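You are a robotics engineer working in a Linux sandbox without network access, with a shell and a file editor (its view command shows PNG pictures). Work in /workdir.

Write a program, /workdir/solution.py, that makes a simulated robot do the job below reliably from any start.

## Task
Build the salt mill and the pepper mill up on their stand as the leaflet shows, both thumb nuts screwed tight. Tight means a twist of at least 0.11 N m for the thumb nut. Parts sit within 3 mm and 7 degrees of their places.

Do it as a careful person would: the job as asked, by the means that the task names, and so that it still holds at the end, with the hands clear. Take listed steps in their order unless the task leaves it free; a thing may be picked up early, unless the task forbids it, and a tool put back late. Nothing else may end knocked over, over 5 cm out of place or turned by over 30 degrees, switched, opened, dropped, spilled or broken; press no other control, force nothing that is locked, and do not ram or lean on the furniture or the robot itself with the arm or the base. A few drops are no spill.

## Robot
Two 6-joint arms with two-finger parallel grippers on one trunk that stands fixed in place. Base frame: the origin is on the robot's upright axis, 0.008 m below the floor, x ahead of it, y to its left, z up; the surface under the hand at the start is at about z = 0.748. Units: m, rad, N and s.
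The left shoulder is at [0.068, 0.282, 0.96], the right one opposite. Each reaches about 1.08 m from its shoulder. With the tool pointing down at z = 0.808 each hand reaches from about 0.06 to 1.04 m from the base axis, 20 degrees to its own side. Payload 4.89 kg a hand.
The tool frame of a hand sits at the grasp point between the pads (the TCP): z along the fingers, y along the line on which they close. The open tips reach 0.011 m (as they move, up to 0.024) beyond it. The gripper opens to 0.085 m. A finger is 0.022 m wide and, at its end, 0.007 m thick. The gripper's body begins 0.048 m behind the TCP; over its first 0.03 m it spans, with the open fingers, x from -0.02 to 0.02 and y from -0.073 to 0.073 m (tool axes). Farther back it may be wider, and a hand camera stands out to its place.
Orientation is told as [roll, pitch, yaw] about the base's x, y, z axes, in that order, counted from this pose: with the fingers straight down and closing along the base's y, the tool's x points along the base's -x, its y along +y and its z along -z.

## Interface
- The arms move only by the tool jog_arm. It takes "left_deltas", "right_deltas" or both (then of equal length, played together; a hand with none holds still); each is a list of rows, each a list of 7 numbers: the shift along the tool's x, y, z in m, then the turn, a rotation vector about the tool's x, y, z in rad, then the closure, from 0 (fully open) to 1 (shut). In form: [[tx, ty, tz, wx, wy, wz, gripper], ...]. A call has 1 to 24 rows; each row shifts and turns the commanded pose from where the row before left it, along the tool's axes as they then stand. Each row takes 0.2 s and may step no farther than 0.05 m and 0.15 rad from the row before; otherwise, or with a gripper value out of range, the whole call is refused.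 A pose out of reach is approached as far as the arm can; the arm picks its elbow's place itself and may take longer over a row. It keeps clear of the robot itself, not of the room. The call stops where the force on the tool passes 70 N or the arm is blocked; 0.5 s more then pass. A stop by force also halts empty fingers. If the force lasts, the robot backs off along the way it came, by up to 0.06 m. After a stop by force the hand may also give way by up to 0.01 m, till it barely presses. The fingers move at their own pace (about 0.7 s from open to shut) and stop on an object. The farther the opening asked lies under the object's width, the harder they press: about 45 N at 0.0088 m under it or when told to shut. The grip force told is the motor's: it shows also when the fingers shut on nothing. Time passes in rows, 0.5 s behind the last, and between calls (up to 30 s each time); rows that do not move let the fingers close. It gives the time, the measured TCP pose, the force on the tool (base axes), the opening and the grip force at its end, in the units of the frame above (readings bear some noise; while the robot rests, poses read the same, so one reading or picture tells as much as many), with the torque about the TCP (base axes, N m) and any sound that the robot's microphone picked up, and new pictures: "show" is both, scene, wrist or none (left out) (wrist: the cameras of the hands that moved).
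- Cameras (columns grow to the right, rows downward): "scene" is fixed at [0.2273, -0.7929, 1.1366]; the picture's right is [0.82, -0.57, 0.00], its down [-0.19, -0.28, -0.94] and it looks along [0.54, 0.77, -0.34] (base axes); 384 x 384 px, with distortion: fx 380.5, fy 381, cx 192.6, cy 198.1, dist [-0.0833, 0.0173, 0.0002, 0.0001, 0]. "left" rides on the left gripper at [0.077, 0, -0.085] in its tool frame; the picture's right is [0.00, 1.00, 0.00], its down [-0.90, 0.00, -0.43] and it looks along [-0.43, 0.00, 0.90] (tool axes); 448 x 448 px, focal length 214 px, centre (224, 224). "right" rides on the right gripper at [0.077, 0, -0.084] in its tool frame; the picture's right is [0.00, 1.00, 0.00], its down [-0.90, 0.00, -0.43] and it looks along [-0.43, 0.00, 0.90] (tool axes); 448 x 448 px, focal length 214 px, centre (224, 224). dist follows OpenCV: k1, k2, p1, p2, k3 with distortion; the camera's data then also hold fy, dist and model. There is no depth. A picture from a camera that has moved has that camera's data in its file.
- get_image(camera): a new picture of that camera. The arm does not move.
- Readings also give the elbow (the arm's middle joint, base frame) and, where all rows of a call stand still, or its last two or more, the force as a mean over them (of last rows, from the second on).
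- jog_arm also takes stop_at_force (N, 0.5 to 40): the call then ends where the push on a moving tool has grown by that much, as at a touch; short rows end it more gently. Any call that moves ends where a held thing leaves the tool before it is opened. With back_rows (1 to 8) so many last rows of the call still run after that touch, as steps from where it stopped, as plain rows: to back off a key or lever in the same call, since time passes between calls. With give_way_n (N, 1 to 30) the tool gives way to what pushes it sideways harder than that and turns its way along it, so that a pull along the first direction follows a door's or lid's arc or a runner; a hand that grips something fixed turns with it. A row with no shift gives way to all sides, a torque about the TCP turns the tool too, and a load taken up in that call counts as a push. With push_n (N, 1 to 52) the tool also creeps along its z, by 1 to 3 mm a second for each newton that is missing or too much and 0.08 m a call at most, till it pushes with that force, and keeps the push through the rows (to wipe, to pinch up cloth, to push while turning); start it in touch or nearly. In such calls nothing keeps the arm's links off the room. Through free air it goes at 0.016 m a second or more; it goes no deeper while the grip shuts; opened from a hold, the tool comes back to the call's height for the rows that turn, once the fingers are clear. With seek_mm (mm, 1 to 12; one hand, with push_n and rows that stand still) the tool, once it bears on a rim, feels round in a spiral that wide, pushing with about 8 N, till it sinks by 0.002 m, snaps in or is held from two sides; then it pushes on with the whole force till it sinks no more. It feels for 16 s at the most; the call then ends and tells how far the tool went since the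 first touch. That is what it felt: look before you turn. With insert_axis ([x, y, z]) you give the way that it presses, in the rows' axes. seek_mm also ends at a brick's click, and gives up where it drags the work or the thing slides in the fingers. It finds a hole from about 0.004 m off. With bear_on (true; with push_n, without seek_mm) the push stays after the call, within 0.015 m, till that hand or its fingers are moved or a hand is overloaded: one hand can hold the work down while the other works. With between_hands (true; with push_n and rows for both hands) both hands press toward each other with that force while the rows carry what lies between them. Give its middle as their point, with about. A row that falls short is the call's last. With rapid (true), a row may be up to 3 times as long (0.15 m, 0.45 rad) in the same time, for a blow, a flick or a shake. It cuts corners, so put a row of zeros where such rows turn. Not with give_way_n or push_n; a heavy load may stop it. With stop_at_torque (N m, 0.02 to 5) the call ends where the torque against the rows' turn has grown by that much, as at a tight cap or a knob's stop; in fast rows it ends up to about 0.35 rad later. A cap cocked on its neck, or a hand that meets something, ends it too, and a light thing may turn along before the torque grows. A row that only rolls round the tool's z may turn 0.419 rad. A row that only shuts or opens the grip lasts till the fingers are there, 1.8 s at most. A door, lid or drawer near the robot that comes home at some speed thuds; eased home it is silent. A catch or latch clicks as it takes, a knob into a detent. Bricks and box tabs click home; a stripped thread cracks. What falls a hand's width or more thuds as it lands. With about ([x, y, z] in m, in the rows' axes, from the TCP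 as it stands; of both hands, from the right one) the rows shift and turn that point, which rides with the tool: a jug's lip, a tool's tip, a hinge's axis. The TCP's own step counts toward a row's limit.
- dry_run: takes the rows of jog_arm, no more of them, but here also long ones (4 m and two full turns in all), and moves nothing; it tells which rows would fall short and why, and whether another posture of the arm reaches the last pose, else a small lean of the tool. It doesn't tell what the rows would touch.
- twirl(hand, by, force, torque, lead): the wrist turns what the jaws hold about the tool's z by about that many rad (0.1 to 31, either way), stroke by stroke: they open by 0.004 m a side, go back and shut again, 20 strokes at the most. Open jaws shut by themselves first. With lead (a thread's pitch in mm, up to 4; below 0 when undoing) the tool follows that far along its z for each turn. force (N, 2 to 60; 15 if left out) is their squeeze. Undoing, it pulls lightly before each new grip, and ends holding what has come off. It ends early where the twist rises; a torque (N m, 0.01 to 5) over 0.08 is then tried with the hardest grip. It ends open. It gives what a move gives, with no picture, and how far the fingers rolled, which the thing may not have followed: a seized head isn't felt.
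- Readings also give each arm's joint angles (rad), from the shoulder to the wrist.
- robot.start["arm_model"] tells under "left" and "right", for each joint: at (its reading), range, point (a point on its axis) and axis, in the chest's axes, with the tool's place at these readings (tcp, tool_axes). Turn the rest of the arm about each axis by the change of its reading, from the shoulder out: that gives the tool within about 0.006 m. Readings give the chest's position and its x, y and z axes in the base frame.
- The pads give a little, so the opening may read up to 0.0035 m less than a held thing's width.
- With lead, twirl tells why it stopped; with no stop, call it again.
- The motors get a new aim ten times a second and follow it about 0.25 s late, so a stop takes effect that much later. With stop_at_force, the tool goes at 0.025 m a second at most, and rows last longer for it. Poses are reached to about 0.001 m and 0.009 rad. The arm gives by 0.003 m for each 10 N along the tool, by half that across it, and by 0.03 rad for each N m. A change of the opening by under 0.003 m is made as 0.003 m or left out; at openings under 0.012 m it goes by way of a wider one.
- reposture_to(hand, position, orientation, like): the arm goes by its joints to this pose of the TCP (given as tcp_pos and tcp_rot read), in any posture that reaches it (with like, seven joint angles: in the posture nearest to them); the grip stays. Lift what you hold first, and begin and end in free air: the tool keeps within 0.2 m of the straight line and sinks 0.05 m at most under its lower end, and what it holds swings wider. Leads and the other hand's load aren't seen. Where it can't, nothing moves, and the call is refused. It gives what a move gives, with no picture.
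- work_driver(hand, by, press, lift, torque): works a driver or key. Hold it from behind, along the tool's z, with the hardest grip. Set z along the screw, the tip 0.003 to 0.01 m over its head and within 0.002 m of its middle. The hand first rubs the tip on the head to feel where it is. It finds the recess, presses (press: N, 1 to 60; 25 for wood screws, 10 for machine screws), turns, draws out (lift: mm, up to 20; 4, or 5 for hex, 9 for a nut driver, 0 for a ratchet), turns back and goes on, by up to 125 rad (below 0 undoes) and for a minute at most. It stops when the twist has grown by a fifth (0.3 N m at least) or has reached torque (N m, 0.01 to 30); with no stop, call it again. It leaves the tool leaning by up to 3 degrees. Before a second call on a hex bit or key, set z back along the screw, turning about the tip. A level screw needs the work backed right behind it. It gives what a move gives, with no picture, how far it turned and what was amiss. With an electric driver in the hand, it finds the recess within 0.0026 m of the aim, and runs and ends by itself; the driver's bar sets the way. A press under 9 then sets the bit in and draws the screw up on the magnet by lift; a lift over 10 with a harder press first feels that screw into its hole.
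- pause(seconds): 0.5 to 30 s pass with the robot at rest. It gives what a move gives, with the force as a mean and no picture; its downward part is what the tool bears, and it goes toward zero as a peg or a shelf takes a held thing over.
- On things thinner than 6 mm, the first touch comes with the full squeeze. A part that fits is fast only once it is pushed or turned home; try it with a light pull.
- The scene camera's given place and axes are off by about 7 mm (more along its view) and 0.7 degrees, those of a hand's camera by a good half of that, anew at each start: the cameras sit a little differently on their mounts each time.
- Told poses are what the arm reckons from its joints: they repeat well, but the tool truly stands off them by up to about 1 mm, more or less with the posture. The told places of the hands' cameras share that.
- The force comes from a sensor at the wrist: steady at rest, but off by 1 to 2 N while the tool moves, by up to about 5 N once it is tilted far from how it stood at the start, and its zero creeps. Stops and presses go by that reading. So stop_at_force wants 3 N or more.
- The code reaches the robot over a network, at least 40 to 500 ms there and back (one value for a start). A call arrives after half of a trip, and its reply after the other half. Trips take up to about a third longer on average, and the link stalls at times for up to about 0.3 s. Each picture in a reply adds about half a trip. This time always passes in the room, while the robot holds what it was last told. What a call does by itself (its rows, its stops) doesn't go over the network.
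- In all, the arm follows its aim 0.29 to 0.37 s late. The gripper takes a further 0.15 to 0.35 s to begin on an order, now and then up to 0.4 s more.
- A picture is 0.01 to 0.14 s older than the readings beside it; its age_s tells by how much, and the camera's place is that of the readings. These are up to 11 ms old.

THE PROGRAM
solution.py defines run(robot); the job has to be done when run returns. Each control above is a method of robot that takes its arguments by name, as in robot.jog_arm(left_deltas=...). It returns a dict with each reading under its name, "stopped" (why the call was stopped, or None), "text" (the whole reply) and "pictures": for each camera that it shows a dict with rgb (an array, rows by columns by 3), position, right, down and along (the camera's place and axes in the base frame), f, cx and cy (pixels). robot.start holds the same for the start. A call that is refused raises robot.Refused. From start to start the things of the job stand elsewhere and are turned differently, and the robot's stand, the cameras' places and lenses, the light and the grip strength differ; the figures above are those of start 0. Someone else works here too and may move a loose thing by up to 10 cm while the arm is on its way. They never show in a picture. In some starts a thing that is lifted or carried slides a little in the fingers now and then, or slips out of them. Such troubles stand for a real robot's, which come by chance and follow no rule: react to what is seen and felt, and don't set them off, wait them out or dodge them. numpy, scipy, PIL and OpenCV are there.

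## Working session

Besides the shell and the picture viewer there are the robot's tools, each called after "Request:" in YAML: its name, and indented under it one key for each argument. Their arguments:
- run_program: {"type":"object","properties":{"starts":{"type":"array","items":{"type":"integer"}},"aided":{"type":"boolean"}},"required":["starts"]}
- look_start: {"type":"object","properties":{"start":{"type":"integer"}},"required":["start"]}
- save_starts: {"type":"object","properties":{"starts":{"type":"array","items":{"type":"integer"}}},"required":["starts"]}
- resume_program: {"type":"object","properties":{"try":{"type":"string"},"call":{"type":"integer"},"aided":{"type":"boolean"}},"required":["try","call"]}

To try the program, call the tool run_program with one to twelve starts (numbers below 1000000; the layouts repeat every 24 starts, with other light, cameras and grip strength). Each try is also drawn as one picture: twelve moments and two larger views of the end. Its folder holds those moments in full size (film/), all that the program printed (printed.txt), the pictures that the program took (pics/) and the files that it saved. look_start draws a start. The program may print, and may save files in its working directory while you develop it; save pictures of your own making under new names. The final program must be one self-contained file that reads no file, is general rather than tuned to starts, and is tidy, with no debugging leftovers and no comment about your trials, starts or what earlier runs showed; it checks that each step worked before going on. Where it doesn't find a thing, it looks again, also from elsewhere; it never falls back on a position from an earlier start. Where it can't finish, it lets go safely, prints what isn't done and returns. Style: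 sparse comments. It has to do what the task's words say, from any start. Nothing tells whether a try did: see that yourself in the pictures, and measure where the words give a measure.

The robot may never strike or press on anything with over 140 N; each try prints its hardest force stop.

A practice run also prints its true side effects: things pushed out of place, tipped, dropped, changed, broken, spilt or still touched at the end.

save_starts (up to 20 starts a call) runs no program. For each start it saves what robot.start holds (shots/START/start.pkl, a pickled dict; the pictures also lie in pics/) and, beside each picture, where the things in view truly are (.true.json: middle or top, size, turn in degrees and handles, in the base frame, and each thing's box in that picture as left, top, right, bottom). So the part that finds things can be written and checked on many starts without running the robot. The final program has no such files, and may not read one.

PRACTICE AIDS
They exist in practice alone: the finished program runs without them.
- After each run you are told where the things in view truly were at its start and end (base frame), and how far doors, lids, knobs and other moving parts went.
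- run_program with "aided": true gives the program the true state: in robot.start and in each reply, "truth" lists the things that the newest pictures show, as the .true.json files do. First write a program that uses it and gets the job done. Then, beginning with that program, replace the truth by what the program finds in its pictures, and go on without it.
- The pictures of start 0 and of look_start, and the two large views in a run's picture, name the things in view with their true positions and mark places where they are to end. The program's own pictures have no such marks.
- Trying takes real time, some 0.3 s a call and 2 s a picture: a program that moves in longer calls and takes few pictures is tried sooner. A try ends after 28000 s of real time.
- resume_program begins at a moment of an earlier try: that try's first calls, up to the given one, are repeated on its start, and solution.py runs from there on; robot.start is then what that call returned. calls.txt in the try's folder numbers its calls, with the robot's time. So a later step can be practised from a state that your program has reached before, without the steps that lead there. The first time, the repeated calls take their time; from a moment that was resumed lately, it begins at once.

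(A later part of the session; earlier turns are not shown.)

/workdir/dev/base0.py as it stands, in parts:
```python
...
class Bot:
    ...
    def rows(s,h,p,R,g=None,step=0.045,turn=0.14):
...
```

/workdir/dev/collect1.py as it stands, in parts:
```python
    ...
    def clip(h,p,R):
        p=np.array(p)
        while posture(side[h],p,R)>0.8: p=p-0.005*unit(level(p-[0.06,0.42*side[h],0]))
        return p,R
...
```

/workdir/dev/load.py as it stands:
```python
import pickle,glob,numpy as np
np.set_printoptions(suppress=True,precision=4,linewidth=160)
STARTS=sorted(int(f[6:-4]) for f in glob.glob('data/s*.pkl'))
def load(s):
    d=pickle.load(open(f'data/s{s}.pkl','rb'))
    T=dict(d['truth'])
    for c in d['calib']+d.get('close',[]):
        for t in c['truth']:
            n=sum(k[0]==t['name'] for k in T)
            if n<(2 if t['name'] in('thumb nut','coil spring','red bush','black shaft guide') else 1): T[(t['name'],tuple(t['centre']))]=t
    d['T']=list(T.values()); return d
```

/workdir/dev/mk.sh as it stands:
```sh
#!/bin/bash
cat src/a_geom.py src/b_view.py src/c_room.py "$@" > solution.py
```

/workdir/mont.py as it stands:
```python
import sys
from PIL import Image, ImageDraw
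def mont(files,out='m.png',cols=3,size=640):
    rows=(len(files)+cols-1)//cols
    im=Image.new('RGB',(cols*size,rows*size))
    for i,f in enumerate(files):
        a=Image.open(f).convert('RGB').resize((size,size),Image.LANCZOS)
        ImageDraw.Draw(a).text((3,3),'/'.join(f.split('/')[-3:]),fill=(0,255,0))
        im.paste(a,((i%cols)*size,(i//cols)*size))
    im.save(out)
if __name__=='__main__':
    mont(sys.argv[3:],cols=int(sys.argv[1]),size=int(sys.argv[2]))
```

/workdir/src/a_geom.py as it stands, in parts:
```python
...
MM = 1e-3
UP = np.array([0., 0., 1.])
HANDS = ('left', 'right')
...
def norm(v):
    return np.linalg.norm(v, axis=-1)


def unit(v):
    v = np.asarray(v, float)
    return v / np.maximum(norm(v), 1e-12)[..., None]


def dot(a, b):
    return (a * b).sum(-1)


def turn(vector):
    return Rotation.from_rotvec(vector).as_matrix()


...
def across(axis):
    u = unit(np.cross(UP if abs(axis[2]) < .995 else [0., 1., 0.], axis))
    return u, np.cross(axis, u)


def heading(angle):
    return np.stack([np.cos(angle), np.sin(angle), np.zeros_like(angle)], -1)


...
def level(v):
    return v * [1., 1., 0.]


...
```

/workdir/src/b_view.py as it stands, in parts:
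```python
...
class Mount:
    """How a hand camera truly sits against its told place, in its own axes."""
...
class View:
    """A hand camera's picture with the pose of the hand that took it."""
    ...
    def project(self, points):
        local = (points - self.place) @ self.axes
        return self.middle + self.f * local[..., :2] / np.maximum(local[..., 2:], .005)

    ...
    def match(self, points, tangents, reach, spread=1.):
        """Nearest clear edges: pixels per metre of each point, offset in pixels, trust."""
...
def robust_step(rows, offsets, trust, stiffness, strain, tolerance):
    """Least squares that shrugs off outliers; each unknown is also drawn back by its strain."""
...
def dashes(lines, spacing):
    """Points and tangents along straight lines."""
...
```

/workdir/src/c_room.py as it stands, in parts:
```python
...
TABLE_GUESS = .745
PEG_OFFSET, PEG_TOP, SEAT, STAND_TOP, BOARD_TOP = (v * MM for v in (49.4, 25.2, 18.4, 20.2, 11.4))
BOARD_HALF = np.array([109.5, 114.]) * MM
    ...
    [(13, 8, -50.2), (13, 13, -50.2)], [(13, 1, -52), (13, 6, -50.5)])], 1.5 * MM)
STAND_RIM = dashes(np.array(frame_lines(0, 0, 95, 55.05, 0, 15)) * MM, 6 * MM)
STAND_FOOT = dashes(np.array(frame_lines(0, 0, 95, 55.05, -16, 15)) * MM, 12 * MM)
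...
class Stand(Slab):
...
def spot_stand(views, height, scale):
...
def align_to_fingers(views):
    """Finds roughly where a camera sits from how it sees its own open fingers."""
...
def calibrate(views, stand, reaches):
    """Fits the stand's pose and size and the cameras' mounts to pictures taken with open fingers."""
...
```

Request:
resume_program:
  try: "011_start22"
  call: 102
  aided: true

```text
start 22: the program ran to its end; ended at 372 s after 26 calls; force stops 0; side effects: none; picture: runs/012_start22/film.png
truly, at the start (base frame, m): slate mill stand middle [0.794, -0.051, 0.757], turned 147.0 degrees; white burr shaft middle [0.889, 0.144, 0.825], turned -105.0 degrees; white burr ring middle [0.71, -0.277, 0.765], turned -31.0 degrees; coil spring middle [0.756, 0.204, 0.766], turned 143.0 degrees; red bush middle [0.863, 0.345, 0.749], turned 71.0 degrees; pale mill body middle [0.984, 0.28, 0.787], turned 118.0 degrees; black shaft guide middle [0.739, 0.274, 0.763], turned -72.0 degrees; pale mill head middle [0.664, -0.45, 0.761], turned 105.0 degrees; grey burr shaft middle [0.768, -0.32, 0.825], turned -105.0 degrees; grey burr ring middle [0.824, 0.179, 0.765], turned 77.0 degrees; coil spring middle [0.713, -0.168, 0.754], turned -76.0 degrees; red bush middle [0.544, -0.016, 0.749], turned -112.0 degrees; dark mill body middle [0.814, -0.445, 0.787], turned 144.0 degrees; black shaft guide middle [0.557, -0.355, 0.763], turned 43.0 degrees; dark mill head middle [0.677, 0.295, 0.761], turned 172.0 degrees; thumb nut middle [0.905, 0.299, 0.753], turned -15.0 degrees
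truly, at the end (base frame, m): slate mill stand middle [0.794, -0.051, 0.757], turned 147.0 degrees; white burr shaft middle [0.889, 0.144, 0.825], turned -105.0 degrees; white burr ring middle [0.751, -0.023, 0.772], turned -32.0 degrees; coil spring middle [0.756, 0.204, 0.766], turned 143.0 degrees; red bush middle [0.863, 0.345, 0.749], turned 71.0 degrees; pale mill body middle [0.984, 0.28, 0.787], turned 118.0 degrees; black shaft guide middle [0.739, 0.274, 0.763], turned -72.0 degrees; pale mill head middle [0.752, -0.023, 0.872], turned 107.0 degrees; grey burr ring middle [0.824, 0.179, 0.765], turned 77.0 degrees; dark mill body middle [0.752, -0.023, 0.81], turned 143.0 degrees; dark mill head middle [0.677, 0.295, 0.761], turned 172.0 degrees; thumb nut middle [0.905, 0.299, 0.753], turned -15.0 degrees; thumb nut middle [0.751, -0.023, 0.898], turned -113.0 degrees; left mill board middle [0.815, 0.174, 0.754], turned -105.0 degrees; mill leaflet middle [1.023, -0.11, 0.876], turned -102.0 degrees; right mill board middle [0.688, -0.309, 0.754], turned -105.0 degrees
]]
fingers rolled: 5.568
strokes: 4
stopped: the twist at the wrist rose to the torque asked for
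twirl t 358.7 [751.4 -22.2 916.6] F [0.39, -0.24, -0.83] T [0.04, 0.09, 0.02] w 0.0334 the twist at the wrist rose to the torque asked for
[('thumb nut', [0.905, 0.299, 0.753], -15.0, [0.743, 0.762], 0)]
[('grey burr shaft', [0.751, -0.023, 0.832], -131.0, [0.762, 0.902], 0)]
[('pale mill head', [0.752, -0.023, 0.872], 108.0, [0.854, 0.889], 0), ('dark mill head', [0.677, 0.295, 0.761], 172.0, [0.743, 0.778], 0)]
['stopped', 'text', 'time', 'left_tcp_pos', 'left_tcp_rot', 'left_wrist_force', 'left_mean force', 'left_torque', 'left_width', 'left_gripper_force', 'left_joint angles', 'left_elbow', 'right_tcp_pos', 'right_tcp_rot', 'right_wrist_force', 'right_mean force', 'right_torque', 'right_width', 'right_gripper_force', 'right_joint angles', 'right_elbow', 'chest position', 'chest axes', 'fingers rolled', 'strokes', 'truth', 'pictures']
.16, -0.01]
left_width: 0.0851
left_gripper_force: 0.1
left_joint angles: [-0.337, -0.574, 0.0, 2.208, 1.635, 1.571, -0.337]
left_elbow: [-0.1561, 0.3369, 1.3168]
right_tcp_pos: [0.7509, -0.0224, 0.9168]
right_tcp_rot: [0.0, 0.007, -1.037]
right_wrist_force: [-0.3, 0.1, -1.3]
right_mean force: [-0.31, 0.14, -1.38]
right_torque: [-0.03, -0.04, 0.01]
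right_width: 0.0338
right_gripper_force: 0.1
right_joint angles: [0.351, 0.803, 0.0, 1.018, 1.819, 1.564, 1.389]
right_elbow: [0.345, -0.3081, 1.2551]
chest position: [0.0001, 0.0001, 0.9602]
chest axes: [[1.0, 0.0, 0.0], [0.0, 1.0, 0.0], [0.0, 0.0, 1.0]]
fingers rolled: 0.105
strokes: 2
stopped: the twist at the wrist rose to the torque asked for
twirl t 371.9 [750.9 -22.4 916.8] F [-0.31, 0.14, -1.38] T [-0.03, -0.04, 0.01] w 0.0338 the twist at the wrist rose to the torque asked for
[('thumb nut', [0.905, 0.299, 0.753], -15.0, [0.743, 0.762], 0)]
[('grey burr shaft', [0.751, -0.023, 0.832], -132.0, [0.762, 0.902], 0)]
[('pale mill head', [0.752, -0.023, 0.872], 107.0, [0.854, 0.889], 0), ('dark mill head', [0.677, 0.295, 0.761], 172.0, [0.743, 0.778], 0)]
['stopped', 'text', 'time', 'left_tcp_pos', 'left_tcp_rot', 'left_wrist_force', 'left_mean force', 'left_torque', 'left_width', 'left_gripper_force', 'left_joint angles', 'left_elbow', 'right_tcp_pos', 'right_tcp_rot', 'right_wrist_force', 'right_mean force', 'right_torque', 'right_width', 'right_gripper_force', 'right_joint angles', 'right_elbow', 'chest position', 'chest axes', 'fingers rolled', 'strokes', 'truth', 'pictures']
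```

```bash
cd /workdir && grep -vE "^(left_|chest|right_|\['stopped)" runs/012_start22/printed.txt | cut -c1-200 | head -50; ls runs/012_start22/film; python3 mont.py 4 480 $(ls runs/012_start22/pics/*right.png | sed -n '3p;4p;8p;$p')
```

```text
[751.14 -23.06 762.32]
   fine [0.08 0.29 0.08] [-2.   -2.    4.01]
   fine [ 0.27  0.24 -0.42] [-2.   -2.    4.01]
grip t 188.9 [ 816.3 -212.8  770.3] F [-0.36, -0.51, -0.43] T [0.06, -0.04, 0.04] w 0.0228 None
   fine [0.04 0.05 0.19] [-2.01  3.99 -7.  ]
nut in t 196.9 [751.4 -22.9 922. ] F [-0.3, -0.3, 2.2] T [0.02, 0.03, 0.01] w 0.0228 None
[751.14 -23.06 929.31]
[('thumb nut', [0.905, 0.299, 0.753], -15.0, [0.743, 0.762], 0)]
time: 261.3
fingers rolled: 18.326
strokes: 7
twirl t 261.3 [751.1 -23.4 918.6] F [0.34, 0.66, -0.92] T [-0.07, 0.03, 0.0] w 0.0346 None
[('thumb nut', [0.905, 0.299, 0.753], -15.0, [0.743, 0.762], 0)]
[('grey burr shaft', [0.751, -0.023, 0.832], -131.0, [0.762, 0.902], 0)]
[('pale mill head', [0.751, -0.023, 0.872], 107.0, [0.854, 0.889], 0), ('dark mill head', [0.677, 0.295, 0.761], 172.0, [0.743, 0.778], 0)]
0.1]
fingers rolled: 15.708
strokes: 6
twirl t 322.7 [751.5 -22.4 917. ] F [0.28, 0.1, -0.73] T [-0.05, 0.05, 0.01] w 0.0346 None
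[('thumb nut', [0.905, 0.299, 0.753], -15.0, [0.743, 0.762], 0)]
[('grey burr shaft', [0.751, -0.023, 0.832], -131.0, [0.762, 0.902], 0)]
[('pale mill head', [0.752, -0.023, 0.872], 108.0, [0.854, 0.889], 0), ('dark mill head', [0.677, 0.295, 0.761], 172.0, [0.743, 0.778], 0)]
0.13, -0.01]
fingers rolled: 5.568
strokes: 4
stopped: the twist at the wrist rose to the torque asked for
twirl t 358.7 [751.4 -22.2 916.6] F [0.39, -0.24, -0.83] T [0.04, 0.09, 0.02] w 0.0334 the twist at the wrist rose to the torque asked for
[('thumb nut', [0.905, 0.299, 0.753], -15.0, [0.743, 0.762], 0)]
[('grey burr shaft', [0.751, -0.023, 0.832], -131.0, [0.762, 0.902], 0)]
[('pale mill head', [0.752, -0.023, 0.872], 108.0, [0.854, 0.889], 0), ('dark mill head', [0.677, 0.295, 0.761], 172.0, [0.743, 0.778], 0)]
.16, -0.01]
fingers rolled: 0.105
strokes: 2
stopped: the twist at the wrist rose to the torque asked for
twirl t 371.9 [750.9 -22.4 916.8] F [-0.31, 0.14, -1.38] T [-0.03, -0.04, 0.01] w 0.0338 the twist at the wrist rose to the torque asked for
[('thumb nut', [0.905, 0.299, 0.753], -15.0, [0.743, 0.762], 0)]
[('grey burr shaft', [0.751, -0.023, 0.832], -132.0, [0.762, 0.902], 0)]
[('pale mill head', [0.752, -0.023, 0.872], 107.0, [0.854, 0.889], 0), ('dark mill head', [0.677, 0.295, 0.761], 172.0, [0.743, 0.778], 0)]
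00_0s.png
01_19s.png
02_30s.png
03_48s.png
04_69s.png
05_87s.png
06_103s.png
07_126s.png
08_151s.png
09_180s.png
10_261s.png
11_372s.png
```

View /workdir/m.png

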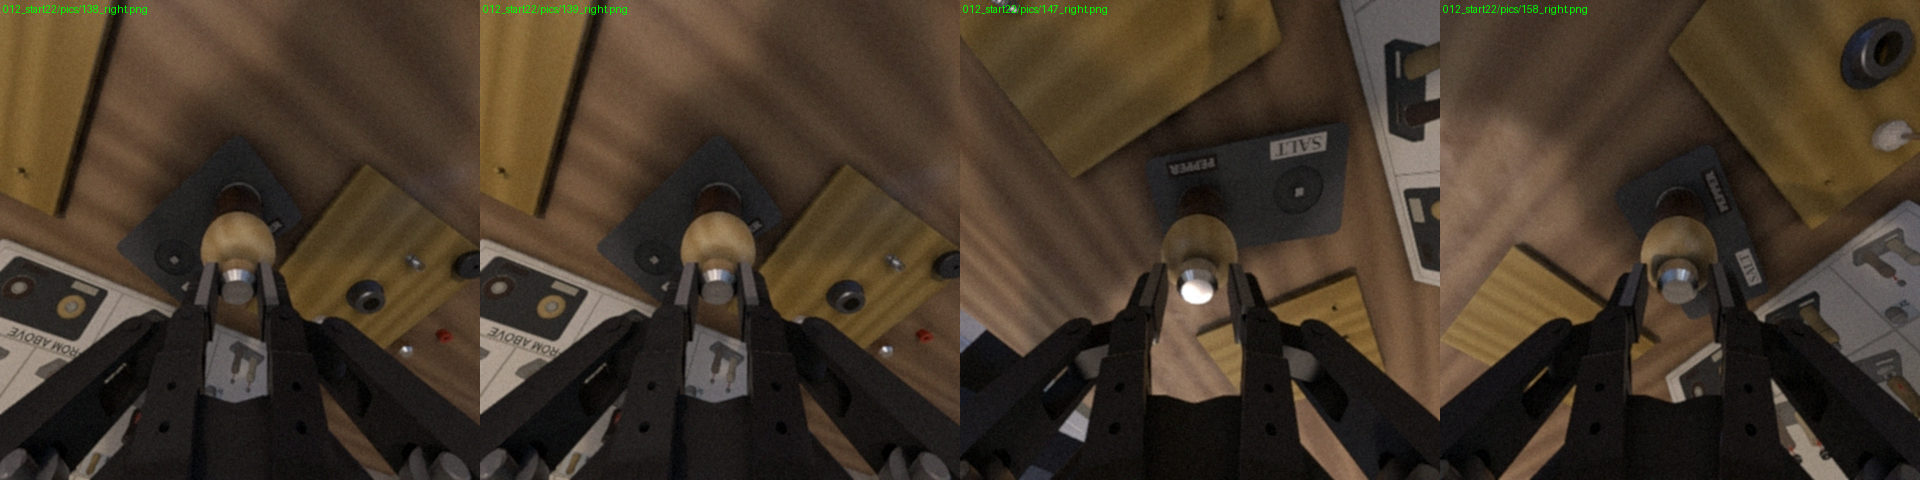

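```bash
cd /workdir && export OMP_NUM_THREADS=1
cat > dev/fit_fingers.py <<'E'
import sys,time; sys.path.insert(0,'dev')
from load import *
exec(''.join(open(f'src/{f}.py').read() for f in ('a_geom','b_view','c_room')))
C=pickle.load(open('data/cal0.pk','rb'))
L=np.array([[(-11, 43.1, -23), (-11, 43.1, 4)], [(11, 43.3, -23), (11, 43.3, 4)],
    [(-5, 43.2, 11), (5, 43.2, 11)], [(9.8, 44.3, 9.3), (9.8, 47.7, 9.3)],
    [(8, 54.6, -22), (8, 54.6, -5)], [(19, 21, -59), (19, 30, -48.6)],
    [(13, 8, -50.2), (13, 13, -50.2)], [(13, 1, -52), (13, 6, -50.5)]])
V=[]
for s in STARTS:
    d=load(s); M={h:Mount() for h in HANDS}
    for h in HANDS: M[h].shift,M[h].twist=C[s][0][h]
    for c in d['survey'][:12]:
        v=View(c,M[c['hand']],*c['tcp'],c['width']); v.hidden=v.hand*False; V.append(v)
np.set_printoptions(precision=2)
for k in range(len(L)):
    l=L[k].copy(); x=np.zeros(4); t=unit(l[1]-l[0]); a,b=across(t)
    for it in range(5):
        f=np.linspace(-.5,.5,10)[:,None]; rows=[]
        P=L[k].mean(0)+f*(L[k][1]-L[k][0])+a*(x[0]+f*x[2])+b*(x[1]+f*x[3])
        for v in V:
            for side in (1,-1):
                m=np.array([1,side,1]); g,o,w=v.match(v.tcp+(P*m*MM)@v.tool.T,np.tile((t*m)@v.tool.T,(10,1)),3 if it<2 else 2); g=g@v.tool*m*MM
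                rows.append(np.c_[g@a,g@b,g@a*f[:,0],g@b*f[:,0],o,w])
        R=np.vstack(rows); st=robust_step(R[:,:4],R[:,4],R[:,5],np.array([3,3,10,10.]),x,.6); x+=st
    per=np.median(R[:,4].reshape(12,6,2,2,10),(1,4))
    print(P[0],P[-1],'scatter',per.std((0,1)),'mean',per.mean((0,1)),'trust',R[:,5].mean().round(2))
E
python3 dev/fit_fingers.py
```

```text
[-11.05  42.84 -23.  ] [-11.05  42.86   4.  ] scatter [0.74 0.82] mean [0.49 0.45] trust 0.95
[ 11.35  43.97 -23.  ] [11.35 43.96  4.  ] scatter [0.81 0.82] mean [0.49 0.46] trust 0.97
[-5.   42.78 11.06] [ 5.   42.78 11.06] scatter [0.82 0.6 ] mean [0.59 0.24] trust 0.94
[ 9.7  44.3   9.62] [ 9.81 47.7   9.7 ] scatter [0.5  0.58] mean [0.09 0.04] trust 0.93
[  8.17  55.27 -22.  ] [ 8.14 55.24 -5.  ] scatter [0.81 0.86] mean [0.52 0.38] trust 0.95
[ 17.45  21.03 -59.02] [ 17.47  30.01 -48.61] scatter [0.82 1.05] mean [0.14 0.29] trust 0.77
[ 11.45   8.   -49.07] [ 11.45  13.   -49.07] scatter [1.14 1.1 ] mean [-0.01 -0.12] trust 0.87
[ 11.4    0.7  -50.98] [ 11.35   5.73 -49.58] scatter [0.9  1.15] mean [0.03 0.01] trust 0.85
```

```bash
cd /workdir && export OMP_NUM_THREADS=1 && sed -i 's/3 if it<2 else 2/4/; s/x,.6); x+=st/x,3); x+=st/' dev/fit_fingers.py && python3 dev/fit_fingers.py
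```

```text
[-11.46  43.02 -23.  ] [-11.45  43.04   4.  ] scatter [0.75 0.84] mean [0.46 0.49] trust 0.95
[ 10.51  44.53 -23.  ] [10.51 44.51  4.  ] scatter [0.81 0.85] mean [0.5  0.48] trust 0.97
[-5.   42.89 11.46] [ 5.   42.89 11.46] scatter [0.84 0.59] mean [0.48 0.36] trust 0.94
[ 9.01 44.3  10.51] [ 9.19 47.7  10.64] scatter [0.47 0.55] mean [0.04 0.05] trust 0.94
[  6.92  56.26 -22.  ] [ 6.88 56.2  -5.  ] scatter [0.8  0.86] mean [0.49 0.42] trust 0.96
[ 14.62  20.95 -58.96] [ 14.59  29.9  -48.52] scatter [1.42 1.48] mean [0.5  0.31] trust 0.89
[  8.56   8.   -47.52] [  8.59  13.   -47.5 ] scatter [1.49 1.46] mean [ 0.21 -0.22] trust 0.97
[  9.03   0.34 -49.8 ] [  8.94   5.39 -48.45] scatter [1.59 1.3 ] mean [ 0.29 -0.06] trust 0.96
```

```bash
cd /workdir && export OMP_NUM_THREADS=1 && python3 - <<'E'
s=open('src/c_room.py').read()
a=s.index("    [(-11, 43.1, -23)"); b=s.index("STAND_RIM")
s=s[:a]+"""    [(-11.05, 42.85, -23), (-11.05, 42.85, 4)], [(11.35, 43.95, -23), (11.35, 43.95, 4)],
    [(-5, 42.75, 11.1), (5, 42.75, 11.1)], [(9.7, 44.3, 9.6), (9.8, 47.7, 9.7)],
    [(8.15, 55.25, -22), (8.15, 55.25, -5)], [(17.5, 21, -59), (17.5, 30, -48.6)],
    [(11.45, 8, -49.05), (11.45, 13, -49.05)], [(11.4, .7, -51), (11.4, 5.7, -49.6)])], 1.5 * MM)
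"""+s[b:]
s=s.replace("25.2, 18.4, 20.2","25.2, 18., 20.2")
open('src/c_room.py','w').write(s)
E
cat > dev/t_cal.py <<'E'
import sys,time; sys.path.insert(0,'dev')
from load import *
exec(''.join(open(f'src/{f}.py').read() for f in ('a_geom','b_view','c_room')))
C=pickle.load(open('data/cal0.pk','rb'))
np.set_printoptions(precision=2)
for use in ([],[1,3,4,7,9,10],range(12)):
  E=[];S=[];O={}
  for s in STARTS:
    d=load(s); M={h:Mount() for h in HANDS}
    V=[View(c,M[c['hand']],*c['tcp'],c['width']) for c in d['survey']+[d['calib'][i] for i in use]]
    for h in HANDS: align_to_fingers([v for v in V if v.mount is M[h]])
    st=spot_stand(V[:18],TABLE_GUESS+.02,1.05)
    calibrate(V,st,(12,10,8,6,4,3,2,2))
    t=[t for t in d['T'] if 'stand' in t['name']][0]
    E+=[np.r_[M[h].shift-C[s][0][h][0],M[h].twist-C[s][0][h][1]]*1e3 for h in HANDS]
    S.append(np.r_[st.top[:2]-t['centre'][:2],st.top[2]-STAND_TOP*st.scale-t['foot_top_z'][0],st.scale*.19-t['size'][0]]*1e3)
    O[s]=({h:(m.shift,m.twist,m.grey) for h,m in M.items()},(st.top,st.yaw,st.scale))
  print(np.mean(E,0),np.std(E,0),np.mean(S,0),np.std(S,0))
pickle.dump(O,open('data/cal1.pk','wb'))
E
python3 dev/t_cal.py
```

```text
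[ 0.23 -0.02 -0.09 -0.46  0.11  0.19] [0.49 0.31 0.43 1.33 1.53 0.5 ] [-0.19  0.25 -0.33  0.22] [0.5  0.33 0.57 0.5 ]
[ 0.29  0.03 -0.09  0.07 -0.83 -0.35] [0.55 0.35 0.41 1.07 1.79 0.63] [-0.38 -0.1  -0.09  0.09] [0.46 0.59 0.48 0.47]
[ 0.3   0.03 -0.1   0.   -0.83 -0.34] [0.54 0.33 0.4  0.97 1.7  0.61] [-0.37 -0.08 -0.02  0.06] [0.45 0.54 0.5  0.51]
```

```bash
cd /workdir && export OMP_NUM_THREADS=1 && cat > src/d_parts.py <<'E'
# ---------------------------------------------------------------- parts

class Shape:
    """A turned part. Its profile gives radius and height in mm, up the outside and down the bore."""

    def __init__(self, profile, painted=(0, 200)):
        corners = np.array(profile, float) * MM
        self.radius, self.height = corners.max(0)
        self.corners, self.spacing = corners, np.sqrt(self.radius * .3 * MM)
        sides = np.roll(corners, -1, 0) - corners
        self.normals = unit(sides[:, ::-1] * [1, -1])
        self.solid = np.zeros((600, 120), np.uint8)
        cv2.fillPoly(self.solid, [np.round(corners * 4e3 + [0, 1]).astype(np.int32)], 1)
        rims = [(i, a) for i, (r, _) in enumerate(corners)
                for a in np.linspace(0, 2 * np.pi, round(np.sqrt(r * self.radius) * 7 / self.spacing), False)]
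        self.rim_of, self.rim_way = np.array([i for i, _ in rims]), heading(np.array([a for _, a in rims]))
        self.sharp = dot(self.normals, np.roll(self.normals, 1, 0))[self.rim_of] < .8
        counts = np.maximum(np.round(norm(sides) / self.spacing), 1).astype(int)
        self.side_of = np.repeat(np.arange(len(sides)), counts)
        self.dots, self.runs = dashes(list(zip(corners, corners + sides)), self.spacing)
        self.painted = (self.dots[:, 1] >= painted[0] * MM) & (self.dots[:, 1] <= painted[1] * MM)

    def in_sight(self, points, eye):
        steps = np.geomspace(2.5 * MM, np.hypot(self.height, 2 * self.radius), 24)[:, None, None]
        path = points + steps * unit(eye - points)
        r, z = np.round(norm(path[..., :2]) * 4e3).astype(int), np.round(path[..., 2] * 4e3).astype(int)
        return ~self.solid[np.clip(z + 1, 0, 599), np.minimum(r, 119)].any(0)

    def outline(self, eye):
        """Points, tangents and surface normals of the outlines and sharp rims seen from the eye."""
        rim = spun(self.corners[self.rim_of], self.rim_way)
        flanks = [spun(self.normals[self.rim_of - k], self.rim_way) for k in (0, 1)]
        a, b = (dot(flank, eye - rim) > 0 for flank in flanks)
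        found = [np.array([rim, np.cross(UP, self.rim_way), unit(sum(flanks))])[:, (a != b) | (a & self.sharp)]]
        normals = self.normals[self.side_of]
        graze = dot(normals, self.dots - [0, eye[2]]) / (normals[:, 0] * norm(eye[:2]) + 1e-12)
        for side in (-1, 1):
            way = heading(np.arctan2(eye[1], eye[0]) + side * np.arccos(np.clip(graze, -1, 1)))
            found.append(np.array([spun(v, way) for v in (self.dots, self.runs, normals)])[:, abs(graze) < 1])
        found = np.hstack(found)
        return found[:, self.in_sight(found[0] + .5 * MM * found[2], eye)]

    def skin(self, eye):
        """Points that show the part's colour to the eye."""
        way = heading(np.arctan2(eye[1], eye[0]) + np.arange(10) * np.pi / 5)[:, None]
        normals = self.normals[self.side_of]
        points, normals = (spun(v[self.painted & (normals[:, 0] > -.1)], way) for v in (self.dots, normals))
        facing = dot(normals, unit(eye - points))
        keep = facing >= min(.4, facing.max())
        seen = self.in_sight(points[keep], eye)
        return points[keep][seen | ~seen.any()]


def spun(profile, way):
    return profile[..., :1] * way + profile[..., 1:] * UP


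SHAPES = {
    'shaft': Shape([(4.5, 0), (12.2, 0), (12.2, 8), (7, 18.5), (2.9, 18.5), (2.9, 132), (1.8, 133.3),
                    (0, 133.3), (0, 8), (4.5, 8)], (2, 18)),
    'ring': Shape([(13.5, 0), (23, 0), (23, 3.5), (18, 3.5), (18, 17), (16.8, 19), (10, 19)]),
    'spring': Shape([(3.8, 0), (5.2, 0), (5.2, 21), (3.8, 21)]),
    'bush': Shape([(3.4, 0), (8, 0), (8, 10.5), (3.4, 10.5)]),
    'body': Shape([(18.5, 0), (23, 0), (23, 20), (21.3, 34), (19.5, 50), (20, 64), (22.5, 84), (13.5, 84),
                   (13.5, 17), (18.5, 17)]),
    'guide': Shape([(3.5, 0), (13, 0), (13, 5.5), (18, 5.5), (18, 14), (3.5, 14)]),
    'head': Shape([(18.5, 0), (22, 0), (23.25, 10), (22.3, 18), (19, 25), (14, 30), (8, 32.6), (3.5, 33),
                   (3.5, 9), (18.5, 9)]),
    'nut': Shape([(3.2, 0), (11, 0), (11, 12.5), (7, 17.5), (0, 17.5), (0, 14), (3.2, 14)], (13, 18)),
}


class Part:
    """A part's pose: its middle, and its axis from bottom to top."""

    def __init__(self, kind, middle, axis, scale):
        self.kind, self.shape, self.scale = kind, SHAPES[kind], scale
        self.middle, self.axis = np.array(middle, float), unit(axis)
        self.radius, self.height = self.shape.radius * scale, self.shape.height * scale

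    @property
    def foot(self):
        return self.middle - self.axis * self.height / 2

    @property
    def axes(self):
        return np.array([*across(self.axis), self.axis])

    def outline(self, eye):
        axes = self.axes
        points, tangents, _ = self.shape.outline(axes @ (eye - self.foot) / self.scale) @ axes
        return self.foot + points * self.scale, tangents

    def skin(self, eye):
        axes = self.axes
        return self.foot + self.shape.skin(axes @ (eye - self.foot) / self.scale) @ axes * self.scale

    def settle(self, views, reaches, resting=True):
        """Draws the outline onto the pictures' edges; a resting part only slides and turns."""
        for reach in reaches:
            found, (level_way, rising_way) = [], across(self.axis)
            for view in views:
                points, tangents = self.outline(view.place)
                slope, offset, trust = view.match(points, tangents, reach, .6)
                twist = np.cross(points - self.middle, slope)
                found.append(np.c_[slope, twist @ level_way, twist @ rising_way, offset, trust])
            found = np.vstack(found)
            stiffness = np.array([200, 200, 200, 3, 3.])
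            if resting:
                stiffness[2:4 + (abs(self.axis[2]) > .999)] = 1e6
            step = robust_step(found[:, :5], found[:, 5], found[:, 6], stiffness, 0, reach / 2.5)
            self.middle += step[:3]
            self.axis = turn(step[3] * level_way + step[4] * rising_way) @ self.axis
        return self

E
cat > dev/common.py <<'E'
import sys,time,os; sys.path.insert(0,'dev')
from load import *
exec(''.join(open(f).read() for f in sorted(glob.glob('src/*.py'))))
CAL=pickle.load(open('data/cal1.pk','rb'))
np.set_printoptions(precision=2)
def kind_of(n):
    for k in ('guide','ring','shaft','spring','bush','body','head','nut'):
        if k in n.split(): return k
def setup(s):
    d=load(s); M={h:Mount() for h in HANDS}
    for h in HANDS: M[h].shift,M[h].twist,M[h].grey=CAL[s][0][h]
    mk=lambda c:View(c,M[c['hand']],*c['tcp'],c['width'])
    return d,mk,Stand(*CAL[s][1])
def crop(v,p,r,parts=(),size=200,text=''):
    uv=v.project(p); r=r*v.f/norm(p-v.place)+6; k=size/2/r
    A=np.array([[k,0,size/2-uv[0]*k],[0,k,size/2-uv[1]*k]])
    im=cv2.warpAffine(np.ascontiguousarray(v.rgb[:,:,::-1]),A,(size,size),flags=cv2.INTER_CUBIC); im=(255*(im/255.)**.7).astype(np.uint8)
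    for q in parts:
        for x in v.project(q.outline(v.place)[0]): cv2.circle(im,tuple(np.round(A@np.r_[x,1]).astype(int)),0,(0,255,0))
    im=im[::-1,::-1].copy(); cv2.putText(im,text,(2,10),0,.4,(0,255,255)); return im
def sheet(ims,n=9,f='m.png'):
    ims=list(ims)
    while len(ims)%n: ims.append(ims[0]*0)
    cv2.imwrite(f,np.vstack([np.hstack(ims[i:i+n]) for i in range(0,len(ims),n)]))
E
cat > dev/fit_prof.py <<'E'
exec(open('dev/common.py').read())
I={k:[] for k in SHAPES}
for s in STARTS:
    d,mk,st=setup(s)
    for a,b in zip(d['close'][::2],d['close'][1::2]):
        t=a['part']; k=kind_of(t['name'])
        if k and t['tilt']==0: I[k].append((t,[mk(a),mk(b)],st))
    del d
ims=[]
for k in SHAPES:
    prof=SHAPES[k].corners/MM; p0=prof.copy()
    for it in range(4):
        R=[];E=[]
        for t,V,st in I[k]:
            T=st.top[2]-STAND_TOP*st.scale; z=T+BOARD_TOP*st.scale*(t['foot_top_z'][0]>T+.005)
            p=Part(k,[*t['centre'][:2],z+p0[:,1].max()*MM*st.scale/2],UP,st.scale); p.middle[2]=z+p.height/2; p.settle(V,(3,2,2))
            e=(p.middle-t['centre'])*1e3
            if norm(e)>3: continue
            E.append(e)
            for v in V:
                P,Tn=p.outline(v.place); g,o,w=v.match(P,Tn,2.5,.6); L=(P-p.foot)/p.scale; rz=np.c_[norm(L[:,:2]),L[:,2]]/MM
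                A=prof; B=np.roll(prof,-1,0); f=np.clip(dot(rz[:,None]-A,B-A)/dot(B-A,B-A),0,1); j=norm(A+f[...,None]*(B-A)-rz[:,None]).argmin(1); f=f[np.arange(len(j)),j]
                J=np.zeros((len(j),len(A),2)); gg=np.c_[dot(g,unit(level(L))),g[:,2]]*MM*p.scale
                J[np.arange(len(j)),j]+=gg*(1-f)[:,None]; J[np.arange(len(j)),(j+1)%len(A)]+=gg*f[:,None]
                R.append(np.c_[J.reshape(len(j),-1),o,w])
                if it==0 and len(E) in(1,5): ims.append(crop(v,p.middle,max(p.radius,p.height/2)*1.5,[p],230))
        R=np.vstack(R); stiff=np.where(p0==0,1e4,6.).ravel()
        step=robust_step(R[:,:-2],R[:,-2],R[:,-1],stiff,(prof-p0).ravel(),.8); prof=prof+step.reshape(-1,2); prof[p0==0]=0; SHAPES[k]=Shape(prof)
    print(k,len(E),len(I[k]),np.mean(E,0),np.std(E,0),[tuple(map(float,x)) for x in prof.round(1)])
sheet(ims,8)
E
python3 dev/fit_prof.py
```

```text
shaft 24 24 [-0.31 -0.15  0.06] [0.54 0.53 0.4 ] [(4.5, 0.0), (12.1, 0.0), (12.4, 8.0), (6.7, 18.7), (2.7, 18.7), (2.8, 131.7), (2.2, 132.8), (0.0, 133.3), (0.0, 8.0), (4.5, 8.0)]
ring 24 24 [-0.43 -0.23  0.09] [0.5  0.62 0.54] [(13.4, 0.0), (23.2, 0.0), (23.7, 3.5), (17.7, 3.5), (17.9, 17.0), (17.9, 18.3), (10.0, 19.3)]
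spring 21 21 [-0.44 -0.1  -0.09] [0.56 0.53 0.5 ] [(3.8, 0.0), (5.1, 0.0), (5.8, 20.4), (3.9, 20.5)]
bush 22 22 [-0.4  -0.02  0.1 ] [0.46 0.4  0.48] [(3.5, 0.0), (8.1, 0.0), (8.6, 10.6), (3.2, 9.9)]
body 16 16 [-0.43 -0.13  0.31] [0.53 0.65 0.39] [(18.6, 0.0), (23.3, 0.0), (23.5, 20.0), (21.5, 34.0), (19.6, 50.0), (20.4, 64.0), (23.2, 84.0), (14.1, 83.2), (14.0, 17.0), (18.5, 17.0)]
guide 19 19 [-0.24 -0.16  0.17] [0.45 0.41 0.33] [(3.5, 0.0), (13.0, 0.0), (13.0, 5.5), (17.7, 5.5), (17.9, 13.3), (3.1, 14.4)]
head 19 19 [-0.11 -0.16 -0.02] [0.56 0.49 0.45] [(18.5, 0.0), (22.4, 0.0), (24.1, 10.0), (23.8, 18.4), (20.0, 25.6), (14.0, 30.0), (8.0, 32.6), (3.2, 33.1), (3.5, 9.0), (18.5, 9.0)]
nut 17 17 [-0.13 -0.14 -0.1 ] [0.5  0.57 0.27] [(3.2, 0.0), (10.2, 0.0), (11.0, 12.6), (7.6, 17.4), (0.0, 17.5), (0.0, 14.0), (3.2, 14.0)]
```

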